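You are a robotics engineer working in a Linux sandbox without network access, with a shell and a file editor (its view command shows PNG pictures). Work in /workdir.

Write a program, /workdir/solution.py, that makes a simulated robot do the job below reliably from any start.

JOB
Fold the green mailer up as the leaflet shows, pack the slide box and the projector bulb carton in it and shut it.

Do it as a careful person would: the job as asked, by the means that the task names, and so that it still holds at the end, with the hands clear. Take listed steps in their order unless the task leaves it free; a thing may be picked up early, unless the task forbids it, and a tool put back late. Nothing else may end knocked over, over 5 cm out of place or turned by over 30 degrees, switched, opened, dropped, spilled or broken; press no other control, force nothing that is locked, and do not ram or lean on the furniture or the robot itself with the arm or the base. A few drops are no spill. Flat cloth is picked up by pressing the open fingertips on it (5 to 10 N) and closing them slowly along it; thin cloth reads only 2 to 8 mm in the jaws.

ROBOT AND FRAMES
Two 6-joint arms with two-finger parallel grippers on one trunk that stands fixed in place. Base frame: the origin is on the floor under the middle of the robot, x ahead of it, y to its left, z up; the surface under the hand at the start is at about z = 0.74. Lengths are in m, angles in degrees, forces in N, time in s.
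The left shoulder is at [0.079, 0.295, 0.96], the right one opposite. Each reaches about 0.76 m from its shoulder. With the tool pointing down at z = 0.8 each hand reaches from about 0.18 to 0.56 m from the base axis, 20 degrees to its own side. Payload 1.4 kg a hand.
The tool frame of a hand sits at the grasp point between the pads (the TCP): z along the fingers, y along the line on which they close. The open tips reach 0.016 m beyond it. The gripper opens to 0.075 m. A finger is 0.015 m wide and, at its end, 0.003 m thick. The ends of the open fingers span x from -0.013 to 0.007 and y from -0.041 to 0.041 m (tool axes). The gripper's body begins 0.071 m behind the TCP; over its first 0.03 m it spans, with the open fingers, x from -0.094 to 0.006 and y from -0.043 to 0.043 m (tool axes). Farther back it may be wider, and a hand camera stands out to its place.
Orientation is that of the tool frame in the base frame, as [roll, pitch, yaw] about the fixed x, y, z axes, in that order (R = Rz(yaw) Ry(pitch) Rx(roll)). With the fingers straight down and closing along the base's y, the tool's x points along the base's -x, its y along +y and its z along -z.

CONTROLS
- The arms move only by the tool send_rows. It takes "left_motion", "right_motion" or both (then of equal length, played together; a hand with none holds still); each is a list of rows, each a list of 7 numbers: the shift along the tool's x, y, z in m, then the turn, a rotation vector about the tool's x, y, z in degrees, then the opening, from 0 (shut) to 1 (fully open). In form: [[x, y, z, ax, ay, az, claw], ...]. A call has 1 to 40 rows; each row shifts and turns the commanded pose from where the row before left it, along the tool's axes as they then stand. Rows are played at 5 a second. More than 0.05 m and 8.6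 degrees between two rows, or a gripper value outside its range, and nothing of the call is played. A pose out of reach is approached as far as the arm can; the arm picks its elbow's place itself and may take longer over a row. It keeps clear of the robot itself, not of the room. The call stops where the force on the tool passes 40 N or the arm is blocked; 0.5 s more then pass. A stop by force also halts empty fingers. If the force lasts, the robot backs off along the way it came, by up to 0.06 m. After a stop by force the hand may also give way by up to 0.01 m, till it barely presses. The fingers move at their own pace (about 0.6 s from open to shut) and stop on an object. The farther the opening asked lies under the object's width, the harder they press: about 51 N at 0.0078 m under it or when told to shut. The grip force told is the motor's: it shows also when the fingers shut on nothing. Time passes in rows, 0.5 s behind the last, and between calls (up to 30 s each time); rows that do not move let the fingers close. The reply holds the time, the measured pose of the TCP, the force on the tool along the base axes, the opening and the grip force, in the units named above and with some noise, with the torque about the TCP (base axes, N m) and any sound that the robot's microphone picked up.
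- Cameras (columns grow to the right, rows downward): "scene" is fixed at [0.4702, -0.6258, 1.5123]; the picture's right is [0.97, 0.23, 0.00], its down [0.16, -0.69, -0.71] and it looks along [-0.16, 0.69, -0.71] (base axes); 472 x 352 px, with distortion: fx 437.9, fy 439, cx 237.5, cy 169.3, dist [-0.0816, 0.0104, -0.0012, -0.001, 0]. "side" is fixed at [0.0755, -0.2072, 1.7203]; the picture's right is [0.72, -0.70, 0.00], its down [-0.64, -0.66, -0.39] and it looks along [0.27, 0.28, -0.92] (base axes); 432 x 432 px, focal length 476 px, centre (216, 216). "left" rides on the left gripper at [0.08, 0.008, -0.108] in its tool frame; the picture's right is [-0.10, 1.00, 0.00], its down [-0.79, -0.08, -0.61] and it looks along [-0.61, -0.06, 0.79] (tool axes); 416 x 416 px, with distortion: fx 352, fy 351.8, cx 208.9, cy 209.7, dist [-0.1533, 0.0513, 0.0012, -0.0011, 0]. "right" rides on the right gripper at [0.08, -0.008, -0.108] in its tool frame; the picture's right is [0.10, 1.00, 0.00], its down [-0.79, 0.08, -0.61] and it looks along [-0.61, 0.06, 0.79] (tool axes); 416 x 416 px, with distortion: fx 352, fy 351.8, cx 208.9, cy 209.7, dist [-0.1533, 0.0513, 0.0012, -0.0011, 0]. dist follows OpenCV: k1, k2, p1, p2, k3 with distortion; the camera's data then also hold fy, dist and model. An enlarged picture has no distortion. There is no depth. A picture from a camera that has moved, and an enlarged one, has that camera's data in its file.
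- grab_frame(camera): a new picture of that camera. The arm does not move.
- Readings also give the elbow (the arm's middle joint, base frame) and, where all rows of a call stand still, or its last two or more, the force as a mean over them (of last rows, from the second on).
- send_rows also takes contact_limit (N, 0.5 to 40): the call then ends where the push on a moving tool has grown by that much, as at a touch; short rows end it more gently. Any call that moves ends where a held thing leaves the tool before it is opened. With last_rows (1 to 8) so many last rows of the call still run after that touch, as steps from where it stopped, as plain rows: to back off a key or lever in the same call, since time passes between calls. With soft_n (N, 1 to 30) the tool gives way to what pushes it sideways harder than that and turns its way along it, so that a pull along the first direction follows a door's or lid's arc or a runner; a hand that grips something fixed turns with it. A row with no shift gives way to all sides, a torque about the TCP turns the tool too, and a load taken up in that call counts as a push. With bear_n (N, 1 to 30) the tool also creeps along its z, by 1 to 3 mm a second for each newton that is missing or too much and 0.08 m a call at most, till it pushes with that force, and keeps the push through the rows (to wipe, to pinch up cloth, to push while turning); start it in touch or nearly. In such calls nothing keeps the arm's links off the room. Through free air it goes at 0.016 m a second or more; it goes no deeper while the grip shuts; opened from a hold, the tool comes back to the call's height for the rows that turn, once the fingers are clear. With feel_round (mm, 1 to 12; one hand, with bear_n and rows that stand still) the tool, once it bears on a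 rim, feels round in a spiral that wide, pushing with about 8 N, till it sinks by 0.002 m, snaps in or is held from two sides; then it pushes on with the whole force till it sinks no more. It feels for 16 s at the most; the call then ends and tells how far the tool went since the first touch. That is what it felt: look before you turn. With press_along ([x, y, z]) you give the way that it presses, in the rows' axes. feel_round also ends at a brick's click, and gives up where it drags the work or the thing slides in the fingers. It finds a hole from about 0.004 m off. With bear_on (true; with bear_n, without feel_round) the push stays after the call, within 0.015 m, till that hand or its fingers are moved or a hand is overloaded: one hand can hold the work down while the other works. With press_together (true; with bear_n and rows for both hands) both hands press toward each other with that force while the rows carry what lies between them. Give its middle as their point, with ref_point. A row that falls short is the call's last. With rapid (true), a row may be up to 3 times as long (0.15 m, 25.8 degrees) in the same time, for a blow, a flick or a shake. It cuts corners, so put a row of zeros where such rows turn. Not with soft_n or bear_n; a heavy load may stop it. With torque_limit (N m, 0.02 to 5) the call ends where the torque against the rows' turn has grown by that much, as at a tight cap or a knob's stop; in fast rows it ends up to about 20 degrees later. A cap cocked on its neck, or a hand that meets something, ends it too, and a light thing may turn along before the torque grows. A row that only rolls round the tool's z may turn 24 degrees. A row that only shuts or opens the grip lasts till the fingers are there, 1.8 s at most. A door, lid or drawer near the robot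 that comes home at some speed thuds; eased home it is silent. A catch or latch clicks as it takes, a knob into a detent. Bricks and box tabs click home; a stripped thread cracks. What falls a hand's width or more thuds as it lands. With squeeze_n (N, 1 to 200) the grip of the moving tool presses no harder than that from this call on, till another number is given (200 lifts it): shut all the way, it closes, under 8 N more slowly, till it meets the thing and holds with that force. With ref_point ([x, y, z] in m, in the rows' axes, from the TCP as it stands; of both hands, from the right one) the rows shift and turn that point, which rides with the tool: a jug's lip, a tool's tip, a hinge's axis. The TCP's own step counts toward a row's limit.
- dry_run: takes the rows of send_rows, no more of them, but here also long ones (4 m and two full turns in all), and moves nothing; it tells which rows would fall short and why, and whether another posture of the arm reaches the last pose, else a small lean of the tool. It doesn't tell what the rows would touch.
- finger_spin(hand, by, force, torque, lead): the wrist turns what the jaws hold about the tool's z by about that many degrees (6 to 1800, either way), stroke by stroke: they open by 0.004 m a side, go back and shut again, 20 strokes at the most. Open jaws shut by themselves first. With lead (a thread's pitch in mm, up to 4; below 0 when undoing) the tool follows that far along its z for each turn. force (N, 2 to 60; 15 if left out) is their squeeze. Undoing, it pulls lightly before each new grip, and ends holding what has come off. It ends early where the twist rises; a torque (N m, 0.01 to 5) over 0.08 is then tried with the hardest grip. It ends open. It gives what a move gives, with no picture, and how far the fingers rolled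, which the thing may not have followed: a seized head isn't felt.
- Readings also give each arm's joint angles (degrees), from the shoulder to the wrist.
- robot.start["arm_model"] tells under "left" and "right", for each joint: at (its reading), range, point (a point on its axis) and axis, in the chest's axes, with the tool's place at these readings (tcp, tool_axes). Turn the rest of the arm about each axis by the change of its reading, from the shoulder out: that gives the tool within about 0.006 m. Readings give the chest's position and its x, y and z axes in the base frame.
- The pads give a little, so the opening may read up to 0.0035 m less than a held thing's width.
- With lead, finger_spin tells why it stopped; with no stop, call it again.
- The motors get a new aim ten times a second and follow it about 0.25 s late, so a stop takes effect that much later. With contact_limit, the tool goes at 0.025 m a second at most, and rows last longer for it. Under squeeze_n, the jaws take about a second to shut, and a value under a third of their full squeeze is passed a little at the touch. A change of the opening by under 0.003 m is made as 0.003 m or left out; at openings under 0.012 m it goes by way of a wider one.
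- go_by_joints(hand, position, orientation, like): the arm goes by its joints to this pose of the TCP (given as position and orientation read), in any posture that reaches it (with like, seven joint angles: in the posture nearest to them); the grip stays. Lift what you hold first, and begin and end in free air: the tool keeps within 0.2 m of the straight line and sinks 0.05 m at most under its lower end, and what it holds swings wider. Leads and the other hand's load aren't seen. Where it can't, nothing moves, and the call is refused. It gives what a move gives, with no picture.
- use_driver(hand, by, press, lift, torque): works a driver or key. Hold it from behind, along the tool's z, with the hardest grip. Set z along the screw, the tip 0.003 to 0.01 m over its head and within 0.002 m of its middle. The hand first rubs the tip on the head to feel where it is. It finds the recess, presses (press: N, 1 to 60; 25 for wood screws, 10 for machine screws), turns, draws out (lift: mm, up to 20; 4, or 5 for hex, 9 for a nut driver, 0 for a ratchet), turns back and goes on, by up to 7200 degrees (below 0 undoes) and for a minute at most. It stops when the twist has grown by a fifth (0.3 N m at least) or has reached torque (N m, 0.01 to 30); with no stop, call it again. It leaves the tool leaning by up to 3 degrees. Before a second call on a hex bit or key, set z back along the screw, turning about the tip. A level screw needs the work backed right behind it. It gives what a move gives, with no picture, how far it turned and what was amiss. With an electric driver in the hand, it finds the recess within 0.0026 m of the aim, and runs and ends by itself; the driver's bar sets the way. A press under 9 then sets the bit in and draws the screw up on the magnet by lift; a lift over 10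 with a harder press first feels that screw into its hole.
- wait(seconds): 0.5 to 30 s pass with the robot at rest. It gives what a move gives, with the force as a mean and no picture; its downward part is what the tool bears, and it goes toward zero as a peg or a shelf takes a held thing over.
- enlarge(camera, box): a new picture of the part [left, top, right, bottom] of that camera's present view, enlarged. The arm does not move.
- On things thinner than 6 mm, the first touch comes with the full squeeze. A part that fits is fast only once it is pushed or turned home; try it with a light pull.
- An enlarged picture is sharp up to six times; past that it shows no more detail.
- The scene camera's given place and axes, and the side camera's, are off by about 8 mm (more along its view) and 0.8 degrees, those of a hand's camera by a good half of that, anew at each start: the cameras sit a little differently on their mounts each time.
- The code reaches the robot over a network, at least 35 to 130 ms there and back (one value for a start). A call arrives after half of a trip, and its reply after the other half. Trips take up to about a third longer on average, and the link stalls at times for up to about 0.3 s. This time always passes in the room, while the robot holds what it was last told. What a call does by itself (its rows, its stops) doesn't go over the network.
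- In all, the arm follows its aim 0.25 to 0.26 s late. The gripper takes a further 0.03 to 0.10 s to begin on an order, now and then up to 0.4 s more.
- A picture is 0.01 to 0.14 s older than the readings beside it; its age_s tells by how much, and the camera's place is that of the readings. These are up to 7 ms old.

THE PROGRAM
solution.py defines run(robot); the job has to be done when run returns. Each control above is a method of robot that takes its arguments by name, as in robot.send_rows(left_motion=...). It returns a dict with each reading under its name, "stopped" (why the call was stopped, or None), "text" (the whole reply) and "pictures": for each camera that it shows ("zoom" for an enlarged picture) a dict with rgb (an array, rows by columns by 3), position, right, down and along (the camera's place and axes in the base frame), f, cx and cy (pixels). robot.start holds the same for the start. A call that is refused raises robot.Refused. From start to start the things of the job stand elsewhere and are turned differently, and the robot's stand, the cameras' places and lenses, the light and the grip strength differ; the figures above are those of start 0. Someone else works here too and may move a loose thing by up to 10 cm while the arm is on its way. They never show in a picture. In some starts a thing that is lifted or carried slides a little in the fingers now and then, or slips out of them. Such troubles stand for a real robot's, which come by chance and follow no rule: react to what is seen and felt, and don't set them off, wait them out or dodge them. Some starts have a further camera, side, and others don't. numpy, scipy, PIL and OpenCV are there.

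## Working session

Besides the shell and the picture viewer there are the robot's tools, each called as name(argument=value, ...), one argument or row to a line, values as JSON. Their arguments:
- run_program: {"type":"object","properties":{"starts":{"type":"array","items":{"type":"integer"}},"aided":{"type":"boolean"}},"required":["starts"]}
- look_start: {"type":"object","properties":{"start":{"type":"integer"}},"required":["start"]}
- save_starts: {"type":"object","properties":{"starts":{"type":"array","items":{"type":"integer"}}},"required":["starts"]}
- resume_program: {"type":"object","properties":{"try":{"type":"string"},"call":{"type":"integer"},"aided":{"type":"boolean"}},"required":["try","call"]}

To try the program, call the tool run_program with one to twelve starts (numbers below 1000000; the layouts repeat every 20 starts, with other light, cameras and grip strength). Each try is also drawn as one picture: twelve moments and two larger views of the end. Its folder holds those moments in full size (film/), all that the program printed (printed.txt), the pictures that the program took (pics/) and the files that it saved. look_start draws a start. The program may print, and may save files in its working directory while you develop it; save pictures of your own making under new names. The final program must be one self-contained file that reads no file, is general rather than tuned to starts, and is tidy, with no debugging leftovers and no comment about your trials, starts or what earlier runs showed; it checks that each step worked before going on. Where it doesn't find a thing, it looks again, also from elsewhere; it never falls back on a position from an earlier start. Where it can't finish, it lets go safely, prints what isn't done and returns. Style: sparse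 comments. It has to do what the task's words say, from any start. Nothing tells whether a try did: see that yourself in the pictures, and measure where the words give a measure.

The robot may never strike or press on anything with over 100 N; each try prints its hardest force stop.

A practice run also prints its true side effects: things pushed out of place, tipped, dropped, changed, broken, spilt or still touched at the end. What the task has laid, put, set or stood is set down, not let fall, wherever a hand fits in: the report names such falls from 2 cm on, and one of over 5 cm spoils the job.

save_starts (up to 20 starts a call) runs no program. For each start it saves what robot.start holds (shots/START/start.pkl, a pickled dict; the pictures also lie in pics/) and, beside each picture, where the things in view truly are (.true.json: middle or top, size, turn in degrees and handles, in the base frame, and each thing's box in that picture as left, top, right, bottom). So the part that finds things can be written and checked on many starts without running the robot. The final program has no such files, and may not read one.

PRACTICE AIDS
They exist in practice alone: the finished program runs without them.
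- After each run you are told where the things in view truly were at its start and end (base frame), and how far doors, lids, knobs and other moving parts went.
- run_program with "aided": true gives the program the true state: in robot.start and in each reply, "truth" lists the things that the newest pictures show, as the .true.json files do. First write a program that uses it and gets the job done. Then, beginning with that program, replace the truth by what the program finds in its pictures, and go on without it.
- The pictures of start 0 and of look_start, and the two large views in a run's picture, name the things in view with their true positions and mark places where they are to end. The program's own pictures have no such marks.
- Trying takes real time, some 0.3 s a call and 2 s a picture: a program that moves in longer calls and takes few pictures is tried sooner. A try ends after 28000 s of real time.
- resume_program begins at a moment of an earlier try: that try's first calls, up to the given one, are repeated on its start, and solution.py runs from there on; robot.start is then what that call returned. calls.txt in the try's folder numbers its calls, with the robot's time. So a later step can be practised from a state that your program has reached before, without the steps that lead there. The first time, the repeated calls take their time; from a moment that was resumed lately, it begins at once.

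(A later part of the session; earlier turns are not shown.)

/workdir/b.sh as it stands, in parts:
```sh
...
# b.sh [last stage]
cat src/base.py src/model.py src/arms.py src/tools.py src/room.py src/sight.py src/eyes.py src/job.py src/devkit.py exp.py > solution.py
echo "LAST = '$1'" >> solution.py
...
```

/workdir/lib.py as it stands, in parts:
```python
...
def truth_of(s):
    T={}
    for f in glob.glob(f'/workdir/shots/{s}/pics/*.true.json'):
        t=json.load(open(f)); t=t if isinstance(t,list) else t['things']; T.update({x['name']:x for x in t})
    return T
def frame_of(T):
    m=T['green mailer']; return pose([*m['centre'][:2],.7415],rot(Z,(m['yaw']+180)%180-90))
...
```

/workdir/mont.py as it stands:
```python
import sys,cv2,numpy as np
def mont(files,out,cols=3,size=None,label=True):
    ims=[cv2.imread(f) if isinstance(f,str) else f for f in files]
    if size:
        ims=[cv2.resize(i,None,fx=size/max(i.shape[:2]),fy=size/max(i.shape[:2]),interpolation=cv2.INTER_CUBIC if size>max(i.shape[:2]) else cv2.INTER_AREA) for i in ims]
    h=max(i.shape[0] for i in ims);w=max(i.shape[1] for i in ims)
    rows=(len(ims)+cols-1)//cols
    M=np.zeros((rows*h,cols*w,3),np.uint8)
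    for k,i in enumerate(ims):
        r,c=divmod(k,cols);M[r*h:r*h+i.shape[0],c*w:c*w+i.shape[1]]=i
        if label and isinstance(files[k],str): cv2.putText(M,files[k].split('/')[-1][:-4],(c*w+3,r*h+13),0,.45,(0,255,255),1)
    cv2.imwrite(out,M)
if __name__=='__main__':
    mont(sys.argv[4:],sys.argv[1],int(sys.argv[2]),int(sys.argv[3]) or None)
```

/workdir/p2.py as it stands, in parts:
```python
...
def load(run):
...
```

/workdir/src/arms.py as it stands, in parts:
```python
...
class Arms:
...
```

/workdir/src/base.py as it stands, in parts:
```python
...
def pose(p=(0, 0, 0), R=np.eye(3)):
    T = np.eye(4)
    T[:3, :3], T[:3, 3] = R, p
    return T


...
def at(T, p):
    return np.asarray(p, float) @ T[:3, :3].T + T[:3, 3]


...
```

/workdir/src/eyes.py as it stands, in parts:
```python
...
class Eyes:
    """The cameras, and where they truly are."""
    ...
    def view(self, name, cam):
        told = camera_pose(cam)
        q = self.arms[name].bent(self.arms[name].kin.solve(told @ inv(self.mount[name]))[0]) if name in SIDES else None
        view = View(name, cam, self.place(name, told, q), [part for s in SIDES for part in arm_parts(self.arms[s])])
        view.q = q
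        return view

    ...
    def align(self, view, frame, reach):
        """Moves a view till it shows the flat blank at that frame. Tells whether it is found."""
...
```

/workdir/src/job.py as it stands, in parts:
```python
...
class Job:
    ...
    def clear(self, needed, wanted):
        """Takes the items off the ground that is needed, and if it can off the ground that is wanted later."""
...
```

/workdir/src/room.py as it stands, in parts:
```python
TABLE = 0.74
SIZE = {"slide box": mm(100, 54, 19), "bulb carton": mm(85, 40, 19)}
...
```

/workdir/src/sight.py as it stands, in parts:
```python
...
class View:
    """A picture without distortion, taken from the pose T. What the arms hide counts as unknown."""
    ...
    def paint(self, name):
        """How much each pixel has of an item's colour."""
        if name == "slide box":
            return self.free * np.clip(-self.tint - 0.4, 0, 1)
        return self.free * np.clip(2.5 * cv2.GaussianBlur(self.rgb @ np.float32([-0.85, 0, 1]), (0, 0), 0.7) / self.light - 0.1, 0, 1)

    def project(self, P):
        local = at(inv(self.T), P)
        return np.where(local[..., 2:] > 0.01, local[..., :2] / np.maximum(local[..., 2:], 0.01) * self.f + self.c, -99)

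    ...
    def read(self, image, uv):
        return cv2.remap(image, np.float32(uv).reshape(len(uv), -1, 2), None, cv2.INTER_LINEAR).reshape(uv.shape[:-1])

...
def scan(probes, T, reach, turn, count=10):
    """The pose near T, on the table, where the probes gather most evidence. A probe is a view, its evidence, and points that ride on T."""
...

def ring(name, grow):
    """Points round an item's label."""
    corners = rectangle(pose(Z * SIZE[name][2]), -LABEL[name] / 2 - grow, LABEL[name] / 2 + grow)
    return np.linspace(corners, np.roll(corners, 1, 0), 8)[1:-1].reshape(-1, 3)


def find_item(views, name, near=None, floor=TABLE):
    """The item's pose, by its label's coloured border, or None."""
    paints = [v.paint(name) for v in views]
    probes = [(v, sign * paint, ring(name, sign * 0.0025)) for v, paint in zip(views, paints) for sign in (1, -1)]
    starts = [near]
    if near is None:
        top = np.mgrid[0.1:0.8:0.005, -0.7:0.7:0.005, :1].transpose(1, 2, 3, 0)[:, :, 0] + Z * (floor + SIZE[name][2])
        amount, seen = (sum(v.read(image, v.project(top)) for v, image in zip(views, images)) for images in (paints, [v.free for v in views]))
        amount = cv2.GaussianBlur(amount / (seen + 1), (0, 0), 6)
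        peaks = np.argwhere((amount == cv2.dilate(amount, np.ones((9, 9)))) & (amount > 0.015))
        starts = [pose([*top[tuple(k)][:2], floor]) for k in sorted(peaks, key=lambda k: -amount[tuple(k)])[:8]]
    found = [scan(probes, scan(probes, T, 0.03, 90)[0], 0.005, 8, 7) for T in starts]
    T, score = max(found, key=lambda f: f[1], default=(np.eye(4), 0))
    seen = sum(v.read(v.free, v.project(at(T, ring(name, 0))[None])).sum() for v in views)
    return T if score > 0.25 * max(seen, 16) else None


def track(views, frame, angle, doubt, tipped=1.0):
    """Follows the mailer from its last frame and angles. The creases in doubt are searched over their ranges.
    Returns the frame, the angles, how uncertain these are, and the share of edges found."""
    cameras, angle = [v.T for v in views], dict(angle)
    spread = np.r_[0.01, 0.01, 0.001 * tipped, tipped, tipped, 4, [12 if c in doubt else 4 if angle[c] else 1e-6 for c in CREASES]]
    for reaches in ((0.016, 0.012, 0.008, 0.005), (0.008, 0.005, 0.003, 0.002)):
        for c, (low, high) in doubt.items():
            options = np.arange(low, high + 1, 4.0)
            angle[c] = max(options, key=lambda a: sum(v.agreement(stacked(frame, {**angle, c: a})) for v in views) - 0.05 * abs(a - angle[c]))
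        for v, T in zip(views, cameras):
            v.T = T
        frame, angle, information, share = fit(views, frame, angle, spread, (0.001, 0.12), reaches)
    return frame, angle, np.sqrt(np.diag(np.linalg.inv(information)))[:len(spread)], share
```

View /workdir/v/a.png

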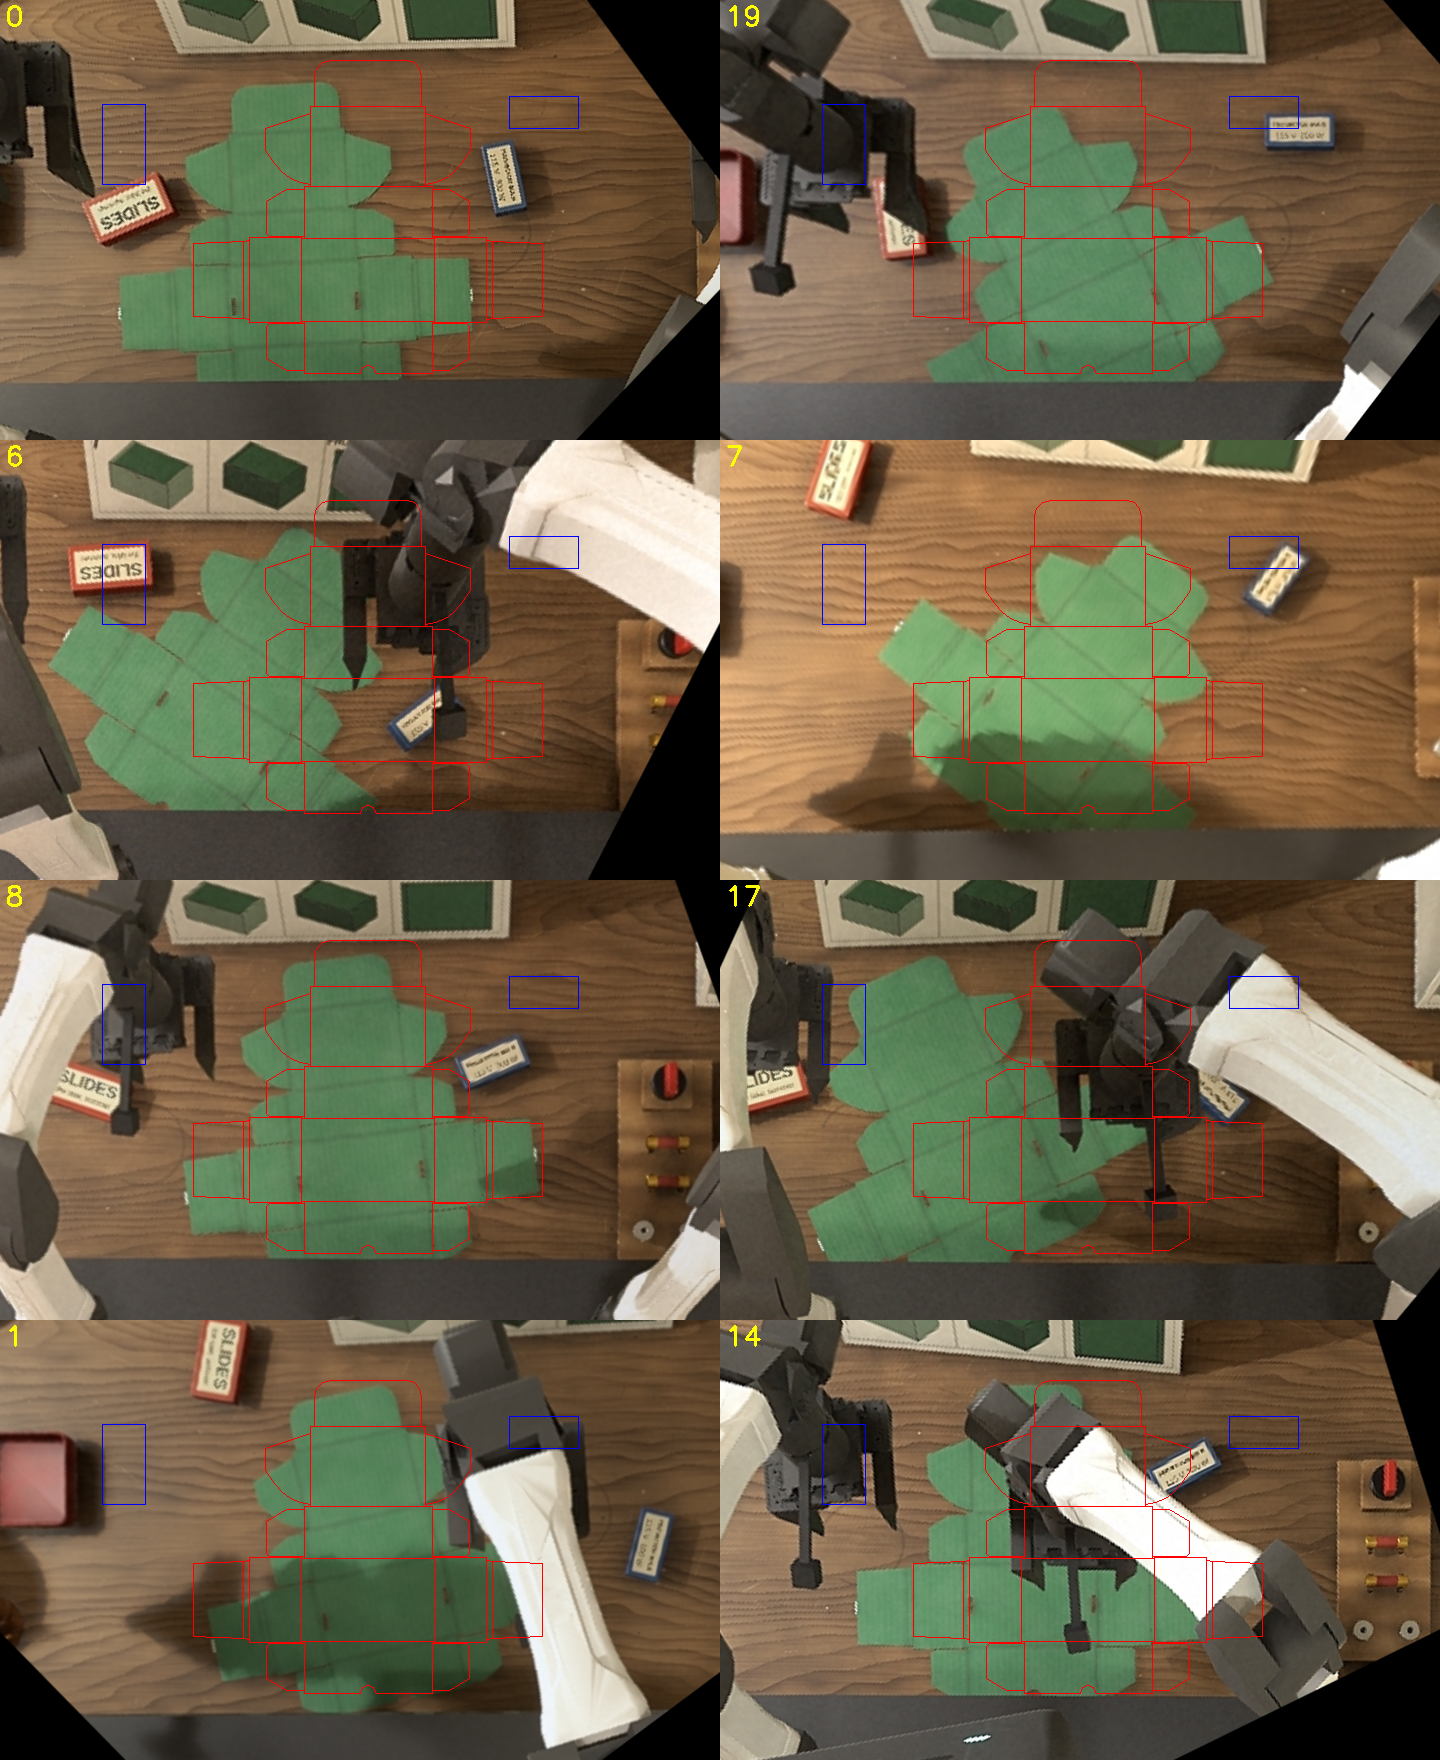

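```bash
cd /workdir && grep -h -E "raised|stood|handed|held|latched|pressed|propped|upright|under|tipped" runs/10[456]_start18/printed.txt | cut -c1-260 | head -40; grep -h -E "over|rest|fork|lid|free|loose" runs/11[24]_start18/printed.txt | cut -c1-220 | head -30; cat > p11.py <<'E'
from lib import *
for f in sorted(glob.glob('runs/118*/item_*.pkl')):
    A,name,near,T,truth,G=pickle.load(open(f,'rb')); V=[View(*a) for a in A]
    out=[]
    for v in V:
        p=v.paint(name); seen=v.read(v.free,v.project(at(T,ring(name,0))[None])).sum()
        sc=lambda T:sum(v.read(sg*p,v.project(at(T,ring(name,sg*.0025))[None])).sum() for sg in (1,-1))
        out.append(f'{v.name} {seen:.0f} {sc(T)/max(seen,1):.2f} f{v.f[0]/np.linalg.norm(v.T[:3,3]-T[:3,3])/1000:.1f}')
    t=time.time(); find_item(V,name); print(f[5:],out,round(time.time()-t,1))
E
python3 p11.py
```

```text
~1 propped r [3 -160 90] e [3 -0 1] [-0 -0 0] g0.0 ba=90 fr=85 Lbaea=97 Lfrea=97 Lliwi=-1 li=-1 Rfrea=90 Rin=108 Rou=90 Rto=72 | [0.405, -0.006, 0.741] y-3 t0
pressed r [-20 -149 120] e [1 1 1] [0 -0 -0] g4.0 Lbaea=97 Lfrea=97 Lliwi=-1 li=-1 Rbaea=90 Rfrea=90 Rin=85 Rou=90 Rto=94 | [0.405, -0.007, 0.741] y-3 t0
upright r [-56 -39 44] e [2 -1 -1] [-0 -0 -0] g2.7 ba=89 fr=89 Lfrea=97 Lliwi=-1 Rbaea=89 Rfrea=89 Rin=86 Rou=90 Rto=94 | [0.408, -0.008, 0.742] y-3 t0
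tipped l [-29 234 7] e [-1 -1 2] [-0 -0 0] g0.0 ba=89 fr=89 Lfrea=97 Rbaea=89 Rfrea=89 Rin=86 Rou=90 Rto=94 | [0.407, -0.009, 0.75] y-3 t6
under l [-34 208 11] e [-0 2 -1] [0 -0 0] g0.0 ba=89 fr=89 Lfrea=97 Lin=5 Lou=9 Lto=6 Rfrea=89 Rin=86 Rou=90 Rto=94 | [0.407, -0.014, 0.741] y-4 t0
stood l [-30 94 118] e [-0 -3 2] [-1 -0 -0] g0.0 ba=89 fr=90 Lbaea=97 Lfrea=97 Lin=6 Lliwi=-1 Lou=84 Lto=7 Rbaea=89 Rfrea=89 Rin=86 Rou=90 Rto=94 | [0.407, -0.014, 0.742] y-4 t0
90.5 6.9 6.2 | 90.6 13.7 11.8 | 90.6 25.4 13.9 | 90.6 39.9 13.9 | 90.6 55.3 13.6 | 90.5 71.8 12.4 | raised l [-30 34 78] e [-2 2 -1] [0 0 0] g0.0 ba=89 fr=89 Lbaea=97 Lfrea=97 Lin=12 Lliwi=-1 Lou=90 Lto=72 Rbaea=89 Rfrea=89 Rin=86 Rou=90 Rto=94 | [0.407, -0.01
== raised_left done at call 336, t=437
handed l [-10 97 45] e [-1 -1 2] [-0 -0 -0] g0.0 ba=88 fr=89 Lbaea=97 Lfrea=97 Lin=10 Lliwi=-1 Lou=90 Lto=86 li=-2 Rin=86 Rou=90 Rto=94 | [0.407, -0.015, 0.741] y-4 t0
90.5 99.0 18.1 [-9 -24 40] [-11 89 42] | 90.5 99.0 44.7 [-11 -44 18] [-10 89 41] | 90.4 98.6 60.8 [-12 -58 10] [-12 87 41] | 90.5 81.3 84.7 [-8 -66 10] [-9 87 41] | 90.5 80.7 85.7 [-9 -67 6] [-9 87 40] | 90.3 80.7 85.8 [-7 -68 7] [-7 89 40] | held l [-14 116 7
pressed l [12 70 120] e [-1 0 2] [-0 0 -0] g3.6 ba=88 fr=88 Lbaea=89 Lfrea=88 Lin=48 Lliwi=-1 Lou=51 Lto=56 li=-1 Rliwi=-1 Rto=93 tu=-1 | [0.382, 0.067, 0.741] y-6 t0
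handed l [-10 97 45] e [-2 -0 2] [-0 -0 0] g0.0 ba=89 fr=89 Lbaea=97 Lfrea=97 Lin=10 Lliwi=-1 Lou=90 Lto=86 li=-2 Rfrea=89 Rin=86 Rou=90 Rto=94 | [0.407, -0.015, 0.741] y-4 t0
90.5 98.9 18.0 [-9 -24 40] [-11 90 41] | 90.5 99.0 44.0 [-11 -43 18] [-11 89 40] | 90.4 98.6 60.8 [-12 -59 10] [-12 88 41] | 89.1 84.6 81.9 [-9 -67 12] [-8 87 28] | 90.3 71.1 108.9 [-10 -76 17] [-9 82 30] | 90.3 71.8 108.3 [-12 -76 16] [-10 81 30] | 90.4 80.8 
pressed l [-30 97 120] e [-2 -0 2] [-0 -0 0] g3.6 ba=89 fr=89 Lbaea=90 Lfrea=90 Lin=96 Lliwi=-1 Lou=90 Lto=83 li=-1 Rto=93 tu=-1 | [0.395, 0.026, 0.741] y-18 t0
handed l [-10 97 45] e [-2 -1 2] [-0 0 -0] g0.0 ba=88 fr=89 Lbaea=97 Lfrea=97 Lin=10 Lliwi=-1 Lou=90 Lto=86 li=-2 Rin=86 Rou=90 Rto=94 | [0.407, -0.015, 0.741] y-4 t0
89.1 84.9 81.4 [-8 -67 12] [-8 88 27] | 90.3 72.8 107.4 [-11 -77 16] [-10 82 29] | 90.3 73.3 106.9 [-12 -76 15] [-10 81 29] | 90.4 81.1 99.2['heard: click'] [-12 -75 6] [-12 81 28] | 89.7 81.1 99.2 [-9 -76 7] [-11 83 26] | held l [-10 123 70] e [-2 -1 1] [-0 -
latched ba=89 fr=89 Lbaea=90 Lfrea=90 Lin=98 Lliwi=-1 Lou=90 Lto=81 li=-1 Rbaea=89 Rfrea=89 Rin=86 Rou=90 Rto=94 | [0.412, -0.024, 0.741] y-3 t0
pressed l [-20 150 120] e [-0 0 2] [-0 0 0] g3.6 Lbaea=90 Lfrea=90 Lin=84 Lliwi=-1 Lou=90 Lto=95 li=-1 Rbaea=89 Rfrea=89 Rin=86 Rou=90 Rto=94 | [0.412, -0.024, 0.742] y-3 t0
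lid pinched r [52 -48 125] e [1 -1 -3] [-1 0 -0] g2.2 ba=90 fr=89 Lfrea=90 Lliwi=-1 Lou=90 Lto=95 Rin=86 Rou=90 Rto=94 | [0.396, -0.01, 0.741] y-2 t0
~1 over l [8 6 161] e [0 0 -1] [1 -0 0] g0.0 ba=90 fr=89 Lin=85 Lliwi=-1 Lou=90 Lto=95 li=2 Rin=86 Rou=90 Rto=94 tu=103 | [0.395, -0.011, 0.741] y-1 t0
rest ba=90 fr=89 Lin=85 Lliwi=-1 Lou=90 Lto=95 li=1 Rbaea=89 Rin=86 Rou=90 Rto=94 tu=57 | [0.396, -0.011, 0.741] y-1 t0
~1 ~4 ~1 ~2 ~3 over l [43 32 105] e [-3 -1 1] [-0 0 -0] g0.0 ba=90 fr=89 Lin=85 Lliwi=172 Lou=90 Lto=95 Rbaea=90 Rin=86 Rou=90 Rto=94 tu=57 | [0.397, -0.01, 0.742] y-2 t0
rest ba=90 fr=90 Lin=85 Lliwi=99 Lou=90 Lto=95 Rbaea=89 Rin=86 Rou=90 Rto=94 tu=57 | [0.397, -0.01, 0.742] y-2 t0
~1 ~2 ~4 ~1 ~2 over r [44 -33 105] e [7 -3 5] [0 -1 -1] g0.0 ba=88 fr=88 Lfrea=90 Lin=85 Lliwi=99 Lou=90 Lto=94 li=-6 Rbaea=89 Rin=86 Rliwi=172 Rou=90 Rto=93 tu=57 | [0.398, -0.01, 0.741] y-3 t0
rest ba=89 fr=88 Lbaea=89 Lin=85 Lliwi=99 Lou=90 Lto=94 li=-1 Rbaea=89 Rfrea=90 Rin=86 Rliwi=98 Rou=90 Rto=93 | [0.398, -0.01, 0.742] y-3 t0
fork l [-13 4 158] e [-9 3 -13] [2 2 -0] g31.5 ba=89 fr=89 Lbaea=89 Lin=85 Lliwi=98 Lou=90 Lto=94 li=-2 Rfrea=89 Rin=86 Rliwi=98 Rou=90 Rto=93 tu=63 | [0.404, -0.01, 0.747] y-25 t6
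lid (15, 102) l [15 8 150] e [-5 5 -15] [2 2 -0] g31.5 ba=89 fr=89 Lliwi=98 Lou=90 Lto=94 li=-3 Rfrea=89 Rin=86 Rliwi=98 Rou=90 Rto=93 tu=52 | [0.405, -0.011, 0.753] y-25 t13
lid (30, 102) l [-3 8 132] e [2 3 -11] [1 -0 -0] g38.5 ba=89 fr=89 Lliwi=98 Lou=90 Lto=94 li=-3 Rfrea=89 Rin=86 Rliwi=98 Rou=90 Rto=93 tu=53 | [0.405, -0.011, 0.751] y-25 t11
lid (45, 105) l [-11 8 106] e [5 1 -9] [1 -1 -0] g52.4 ba=89 fr=89 Lfrea=89 Lin=85 Lliwi=98 Lou=90 Lto=94 li=-3 Rfrea=89 Rin=86 Rliwi=98 Rou=90 Rto=93 tu=49 | [0.404, -0.011, 0.747] y-25 t7
lid (50, 116) l [-7 8 94] e [6 0 -10] [0 -1 -1] g55.4 ba=89 fr=89 Lfrea=89 Lin=85 Lliwi=98 Lou=90 Lto=94 li=-3 Rin=86 Rliwi=98 Rto=93 tu=49 | [0.404, -0.011, 0.746] y-25 t5
lid (63, 114) l [-14 8 81] e [-3 1 -10] [1 1 -0] g55.4 ba=89 fr=89 Lfrea=89 Lin=85 Lliwi=98 Lou=90 Lto=94 li=-1 Rfrea=89 Rin=86 Rliwi=98 Rou=90 Rto=93 | [0.404, -0.011, 0.741] y-25 t0
loose l [-7 7 83] e [-23 1 -7] [0 4 -0] g75.0 ba=89 fr=89 Lfrea=90 Lin=85 Lliwi=98 Lou=90 Lto=94 li=-1 Rfrea=90 Rin=86 Rliwi=94 Rto=93 | [0.394, -0.005, 0.742] y-23 t0
lid l [-55 8 66] e [-24 5 -15] [1 5 0] g75.0 ba=89 fr=89 Lfrea=90 Lin=85 Lliwi=98 Lou=90 Lto=94 li=1 Rfrea=90 Rin=86 Rou=90 Rto=93 | [0.394, -0.005, 0.741] y-23 t0
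free l [-54 8 139] e [-3 -1 2] [-0 -0 0] g75.0 ba=89 fr=89 Lfrea=90 Lin=85 Lliwi=98 Lou=90 Lto=94 li=-1 Rbaea=89 Rfrea=90 Rin=86 Rliwi=91 Rto=93 tu=47 | [0.394, -0.005, 0.741] y-23 t0
fork l [39 8 158] e [-6 -2 -0] [0 0 -0] g32.1 ba=89 fr=89 Lbaea=90 Lin=85 Lliwi=99 Lou=90 Lto=94 li=3 Rbaea=89 Rin=86 Rliwi=98 Rou=90 Rto=93 tu=105 | [0.355, -0.009, 0.741] y0 t0
lid (15, 108) l [17 8 147] e [-3 -2 0] [-0 -0 -0] g31.8 ba=91 fr=89 Lliwi=99 Lou=90 Lto=94 li=14 Rin=86 Rliwi=98 Rou=90 Rto=93 tu=114 | [0.355, -0.009, 0.741] y0 t0
lid (30, 112) l [0 8 128] e [-2 -2 2] [-0 -1 -0] g36.9 ba=91 fr=89 Lliwi=99 Lou=90 Lto=94 li=28 Rin=86 Rliwi=98 Rou=90 Rto=93 tu=115 | [0.355, -0.009, 0.741] y0 t0
lid (45, 114) l [-11 8 106] e [-4 -2 -1] [0 -0 -0] g45.4 ba=91 fr=90 Lliwi=99 Lou=90 Lto=94 li=47 Rfrea=90 Rin=86 Rliwi=98 Rou=90 Rto=93 tu=115 | [0.356, -0.009, 0.741] y0 t0
lid (52, 114) l [-12 8 97] e [-5 -2 -3] [0 -0 -0] g46.5 ba=91 fr=90 Lliwi=98 Lou=90 Lto=94 li=57 Rfrea=90 Rin=86 Rliwi=98 Rou=90 Rto=93 tu=115 | [0.356, -0.009, 0.741] y0 t0
lid (59, 114) l [-16 8 88] e [-7 -1 -5] [0 1 -1] g49.9 ba=91 fr=90 Lfrea=90 Lin=85 Lliwi=98 Lou=90 Lto=94 li=69 Rfrea=90 Rin=86 Rliwi=98 Rou=90 Rto=93 tu=108 | [0.357, -0.009, 0.741] y0 t0
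lid (67, 114) l [-18 7 78] e [-8 -2 -5] [-0 1 -0] g49.9 ba=91 fr=90 Lfrea=90 Lin=85 Lliwi=98 Lou=90 Lto=94 li=78 Rfrea=90 Rin=86 Rliwi=98 Rto=93 tu=106 | [0.358, -0.008, 0.741] y0 t0
loose l [-19 1 85] e [-19 6 -9] [1 3 -0] g75.0 ba=91 fr=89 Lfrea=90 Lin=85 Lliwi=98 Lou=90 Lto=94 li=86 Rfrea=90 Rin=87 Rliwi=98 Rou=90 Rto=92 tu=93 | [0.344, -0.001, 0.741] y0 t0
lid l [-43 6 66] e [0 0 1] [1 -1 0] g75.0 ba=91 fr=89 Lfrea=90 Lin=85 Lliwi=98 Lou=90 Lto=94 li=92 Rfrea=90 Rin=87 Rliwi=98 Rto=92 tu=88 | [0.337, 0.002, 0.741] y1 t0
free l [-49 8 138] e [-0 2 0] [0 -0 0] g75.0 ba=91 fr=89 Lfrea=90 Lin=85 Lliwi=98 Lou=90 Lto=94 li=92 Rfrea=90 Rin=87 Rliwi=98 Rou=90 Rto=92 tu=88 | [0.337, 0.002, 0.741] y1 t0
118_start16/item_065_sl.pkl ['scene 24 0.07 f0.8', 'left 0 0.00 f0.6', 'side 24 0.93 f0.7'] 0.2
118_start16/item_068_bu.pkl ['scene 24 0.32 f0.6', 'right 0 0.00 f0.6', 'side 24 0.80 f0.7'] 0.2
118_start19/item_065_sl.pkl ['scene 18 0.96 f0.8', 'left 10 0.37 f0.8', 'side 24 0.64 f0.7'] 0.2
118_start19/item_068_bu.pkl ['scene 24 0.45 f0.8', 'right 24 -0.02 f0.8', 'side 22 0.59 f0.7'] 0.2
118_start6/item_065_sl.pkl ['scene 24 0.90 f0.8', 'left 9 0.38 f0.8', 'side 24 0.98 f0.8'] 0.1
118_start6/item_068_bu.pkl ['scene 19 0.36 f0.9', 'right 23 0.01 f0.7', 'side 24 0.94 f0.9'] 0.2
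```

```bash
cd /workdir && cat > p12.py <<'E'
from lib import *
ims=[]
for f in sys.argv[1:]:
    A,name,near,T,truth,G=pickle.load(open(f,'rb')); V=[View(*a) for a in A]
    for v in V:
        im=np.clip(v.rgb*(0.55+.45*v.free[...,None]),0,255).astype(np.uint8)[:,:,::-1].copy(); im=cv2.resize(im,None,fx=2,fy=2)
        if T is not None:
            for q in v.project(at(T,ring(name,0))): cv2.circle(im,tuple(np.clip(2*q+.5,-50,2000).round().astype(int).tolist()),2,(0,255,255),-1)
        ims.append(im)
mont(ims,'v/a.png',3,520)
E
python3 p12.py runs/118_start16/item_065_sl.pkl runs/118_start19/item_068_bu.pkl runs/118_start6/item_068_bu.pkl
```

```text
(no output)
```

View /workdir/v/a.png

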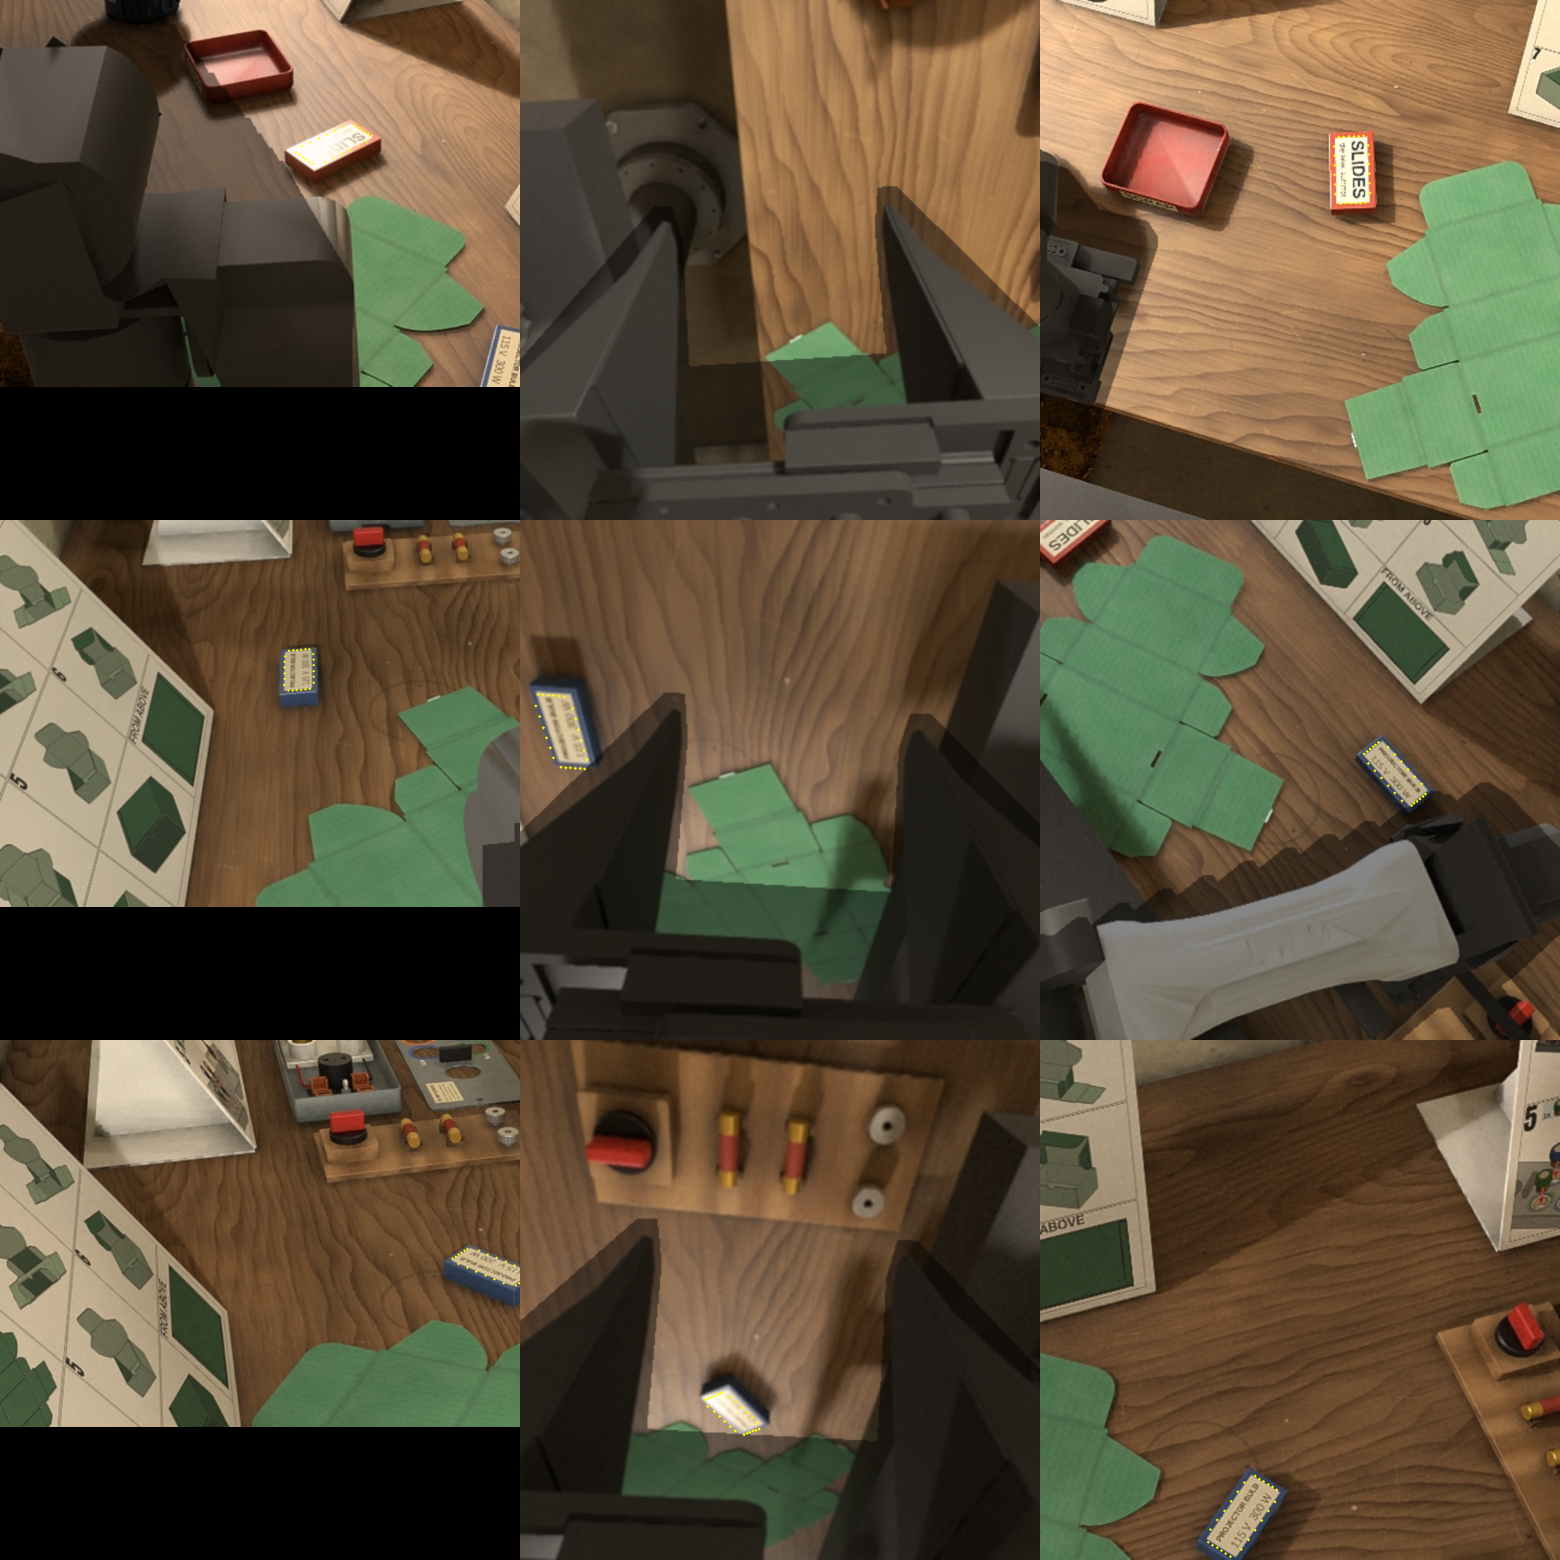

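```bash
cd /workdir && python3 - <<'E'
s=open('src/sight.py').read()
a=s.index("def find_item("); b=s.index("def track(")
s=s[:a]+'''def label_score(view, name, T):
    """How clearly the view shows the item's label at T, from 0 to 1."""
    paint, seen = view.paint(name), view.read(view.free, view.project(at(T, ring(name, 0))[None])).sum()
    return sum(sign * view.read(paint, view.project(at(T, ring(name, sign * 0.0025))[None])).sum() for sign in (1, -1)) / max(seen, 18)


def match_label(views, name, near):
    probes = [(v, sign * v.paint(name), ring(name, sign * 0.0025)) for v in views for sign in (1, -1)]
    T = scan(probes, scan(probes, near, 0.03, 90)[0], 0.005, 8, 7)[0]
    return max([label_score(v, name, T) for v in views], default=0), T


def find_item(views, name):
    """The pose of the item on the table, by its label's coloured border, or None."""
    top = np.mgrid[0.15:0.8:0.005, -0.6:0.6:0.005, :1].transpose(1, 2, 3, 0)[:, :, 0] + Z * (TABLE + SIZE[name][2])
    amount, seen = np.zeros((2, *top.shape[:2]), np.float32)
    for v in views:
        amount += v.read(v.paint(name), v.project(top))
        seen += v.read(v.free, v.project(top))
    amount = cv2.GaussianBlur(amount / (seen + 1), (0, 0), 6)
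    peaks = sorted(np.argwhere((amount == cv2.dilate(amount, np.ones((9, 9)))) & (amount > 0.015)), key=lambda k: -amount[tuple(k)])
    score, T = max((match_label(views, name, pose([*top[tuple(k)][:2], TABLE])) for k in peaks[:8]), key=lambda m: m[0], default=(0, None))
    return T if score > LEGIBLE else None


'''+s[b:]
s=s.replace("def ring(name, grow):","LEGIBLE = 0.3\n\n\ndef ring(name, grow):")
open('src/sight.py','w').write(s)
E
cat > p13.py <<'E'
from lib import *
import lib
class R: pass
LOG=[]
ml=lib.match_label
def spy(*a):
    r=ml(*a); LOG.append(r); return r
lib.match_label=spy
rows={n:[] for n in SIZE}
for s in list(range(20))+list(range(100,120)):
    r=R(); r.start=pickle.load(open(f'shots/{s}/start.pkl','rb')); arms=Arms(r); E=Eyes(r,arms); Tr=truth_of(s); F=frame_of(Tr)
    for c in ('scene','side'):
        v=E.view(c,r.start['pictures'][c])
        if not E.align(v,F,.05): continue
        for n in SIZE:
            t=[x for k,x in Tr.items() if k.endswith(n) and 'goal' not in k]
            if not t: continue
            LOG.clear(); lib.find_item([v],n)
            d=[np.linalg.norm(T[:2,3]-t[0]['centre'][:2]) for _,T in LOG]
            rows[n].append((max([l[0] for l,x in zip(LOG,d) if x<.008],default=0),max([l[0] for l,x in zip(LOG,d) if .008<=x<.06],default=0),max([l[0] for l,x in zip(LOG,d) if x>=.06],default=0)))
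for n in SIZE:
    a=np.array(rows[n]); print(n); print(' true',np.sort(a[:,0])); print(' near',np.sort(a[:,1])[-12:]); print(' false',np.sort(a[:,2])[-15:])
E
python3 p13.py
```

```text
slide box
 true [0.   0.   0.   0.   0.   0.   0.   0.   0.   0.   0.   0.   0.   0.   0.   0.   0.   0.   0.   0.   0.1  0.11 0.13 0.14 0.16 0.17 0.18 0.19 0.2  0.21 0.25 0.27 0.33 0.34 0.34 0.34 0.35 0.37 0.37
 0.37 0.41 0.42 0.43 0.44 0.44 0.45 0.49 0.5  0.5  0.51 0.52 0.53 0.53 0.54 0.54 0.55 0.56 0.57 0.6  0.62 0.64 0.64 0.65 0.65 0.66 0.67 0.72 0.73 0.74 0.74 0.74 0.76 0.79 0.8  0.83 0.84 0.84 0.85
 0.86 0.88]
 near [0.   0.   0.04 0.06 0.07 0.1  0.11 0.14 0.15 0.16 0.17 0.2 ]
 false [0.21 0.21 0.21 0.22 0.24 0.24 0.25 0.28 0.3  0.31 0.32 0.33 0.33 0.33 0.33]
bulb carton
 true [0.   0.   0.   0.   0.   0.   0.   0.   0.   0.   0.   0.   0.   0.   0.   0.   0.   0.   0.   0.   0.   0.   0.   0.   0.   0.   0.   0.   0.   0.   0.   0.   0.   0.   0.   0.   0.   0.   0.
 0.   0.   0.   0.14 0.15 0.15 0.16 0.17 0.18 0.18 0.2  0.2  0.21 0.21 0.23 0.25 0.25 0.26 0.26 0.27 0.28 0.28 0.3  0.3  0.3  0.31 0.31 0.32 0.32 0.35 0.36 0.36 0.37 0.37 0.41 0.42 0.42 0.44 0.46
 0.46 0.5 ]
 near [0.   0.   0.   0.   0.08 0.11 0.12 0.13 0.14 0.16 0.18 0.26]
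 false [0.05 0.05 0.06 0.06 0.06 0.06 0.06 0.07 0.07 0.07 0.08 0.09 0.09 0.11 0.15]
```

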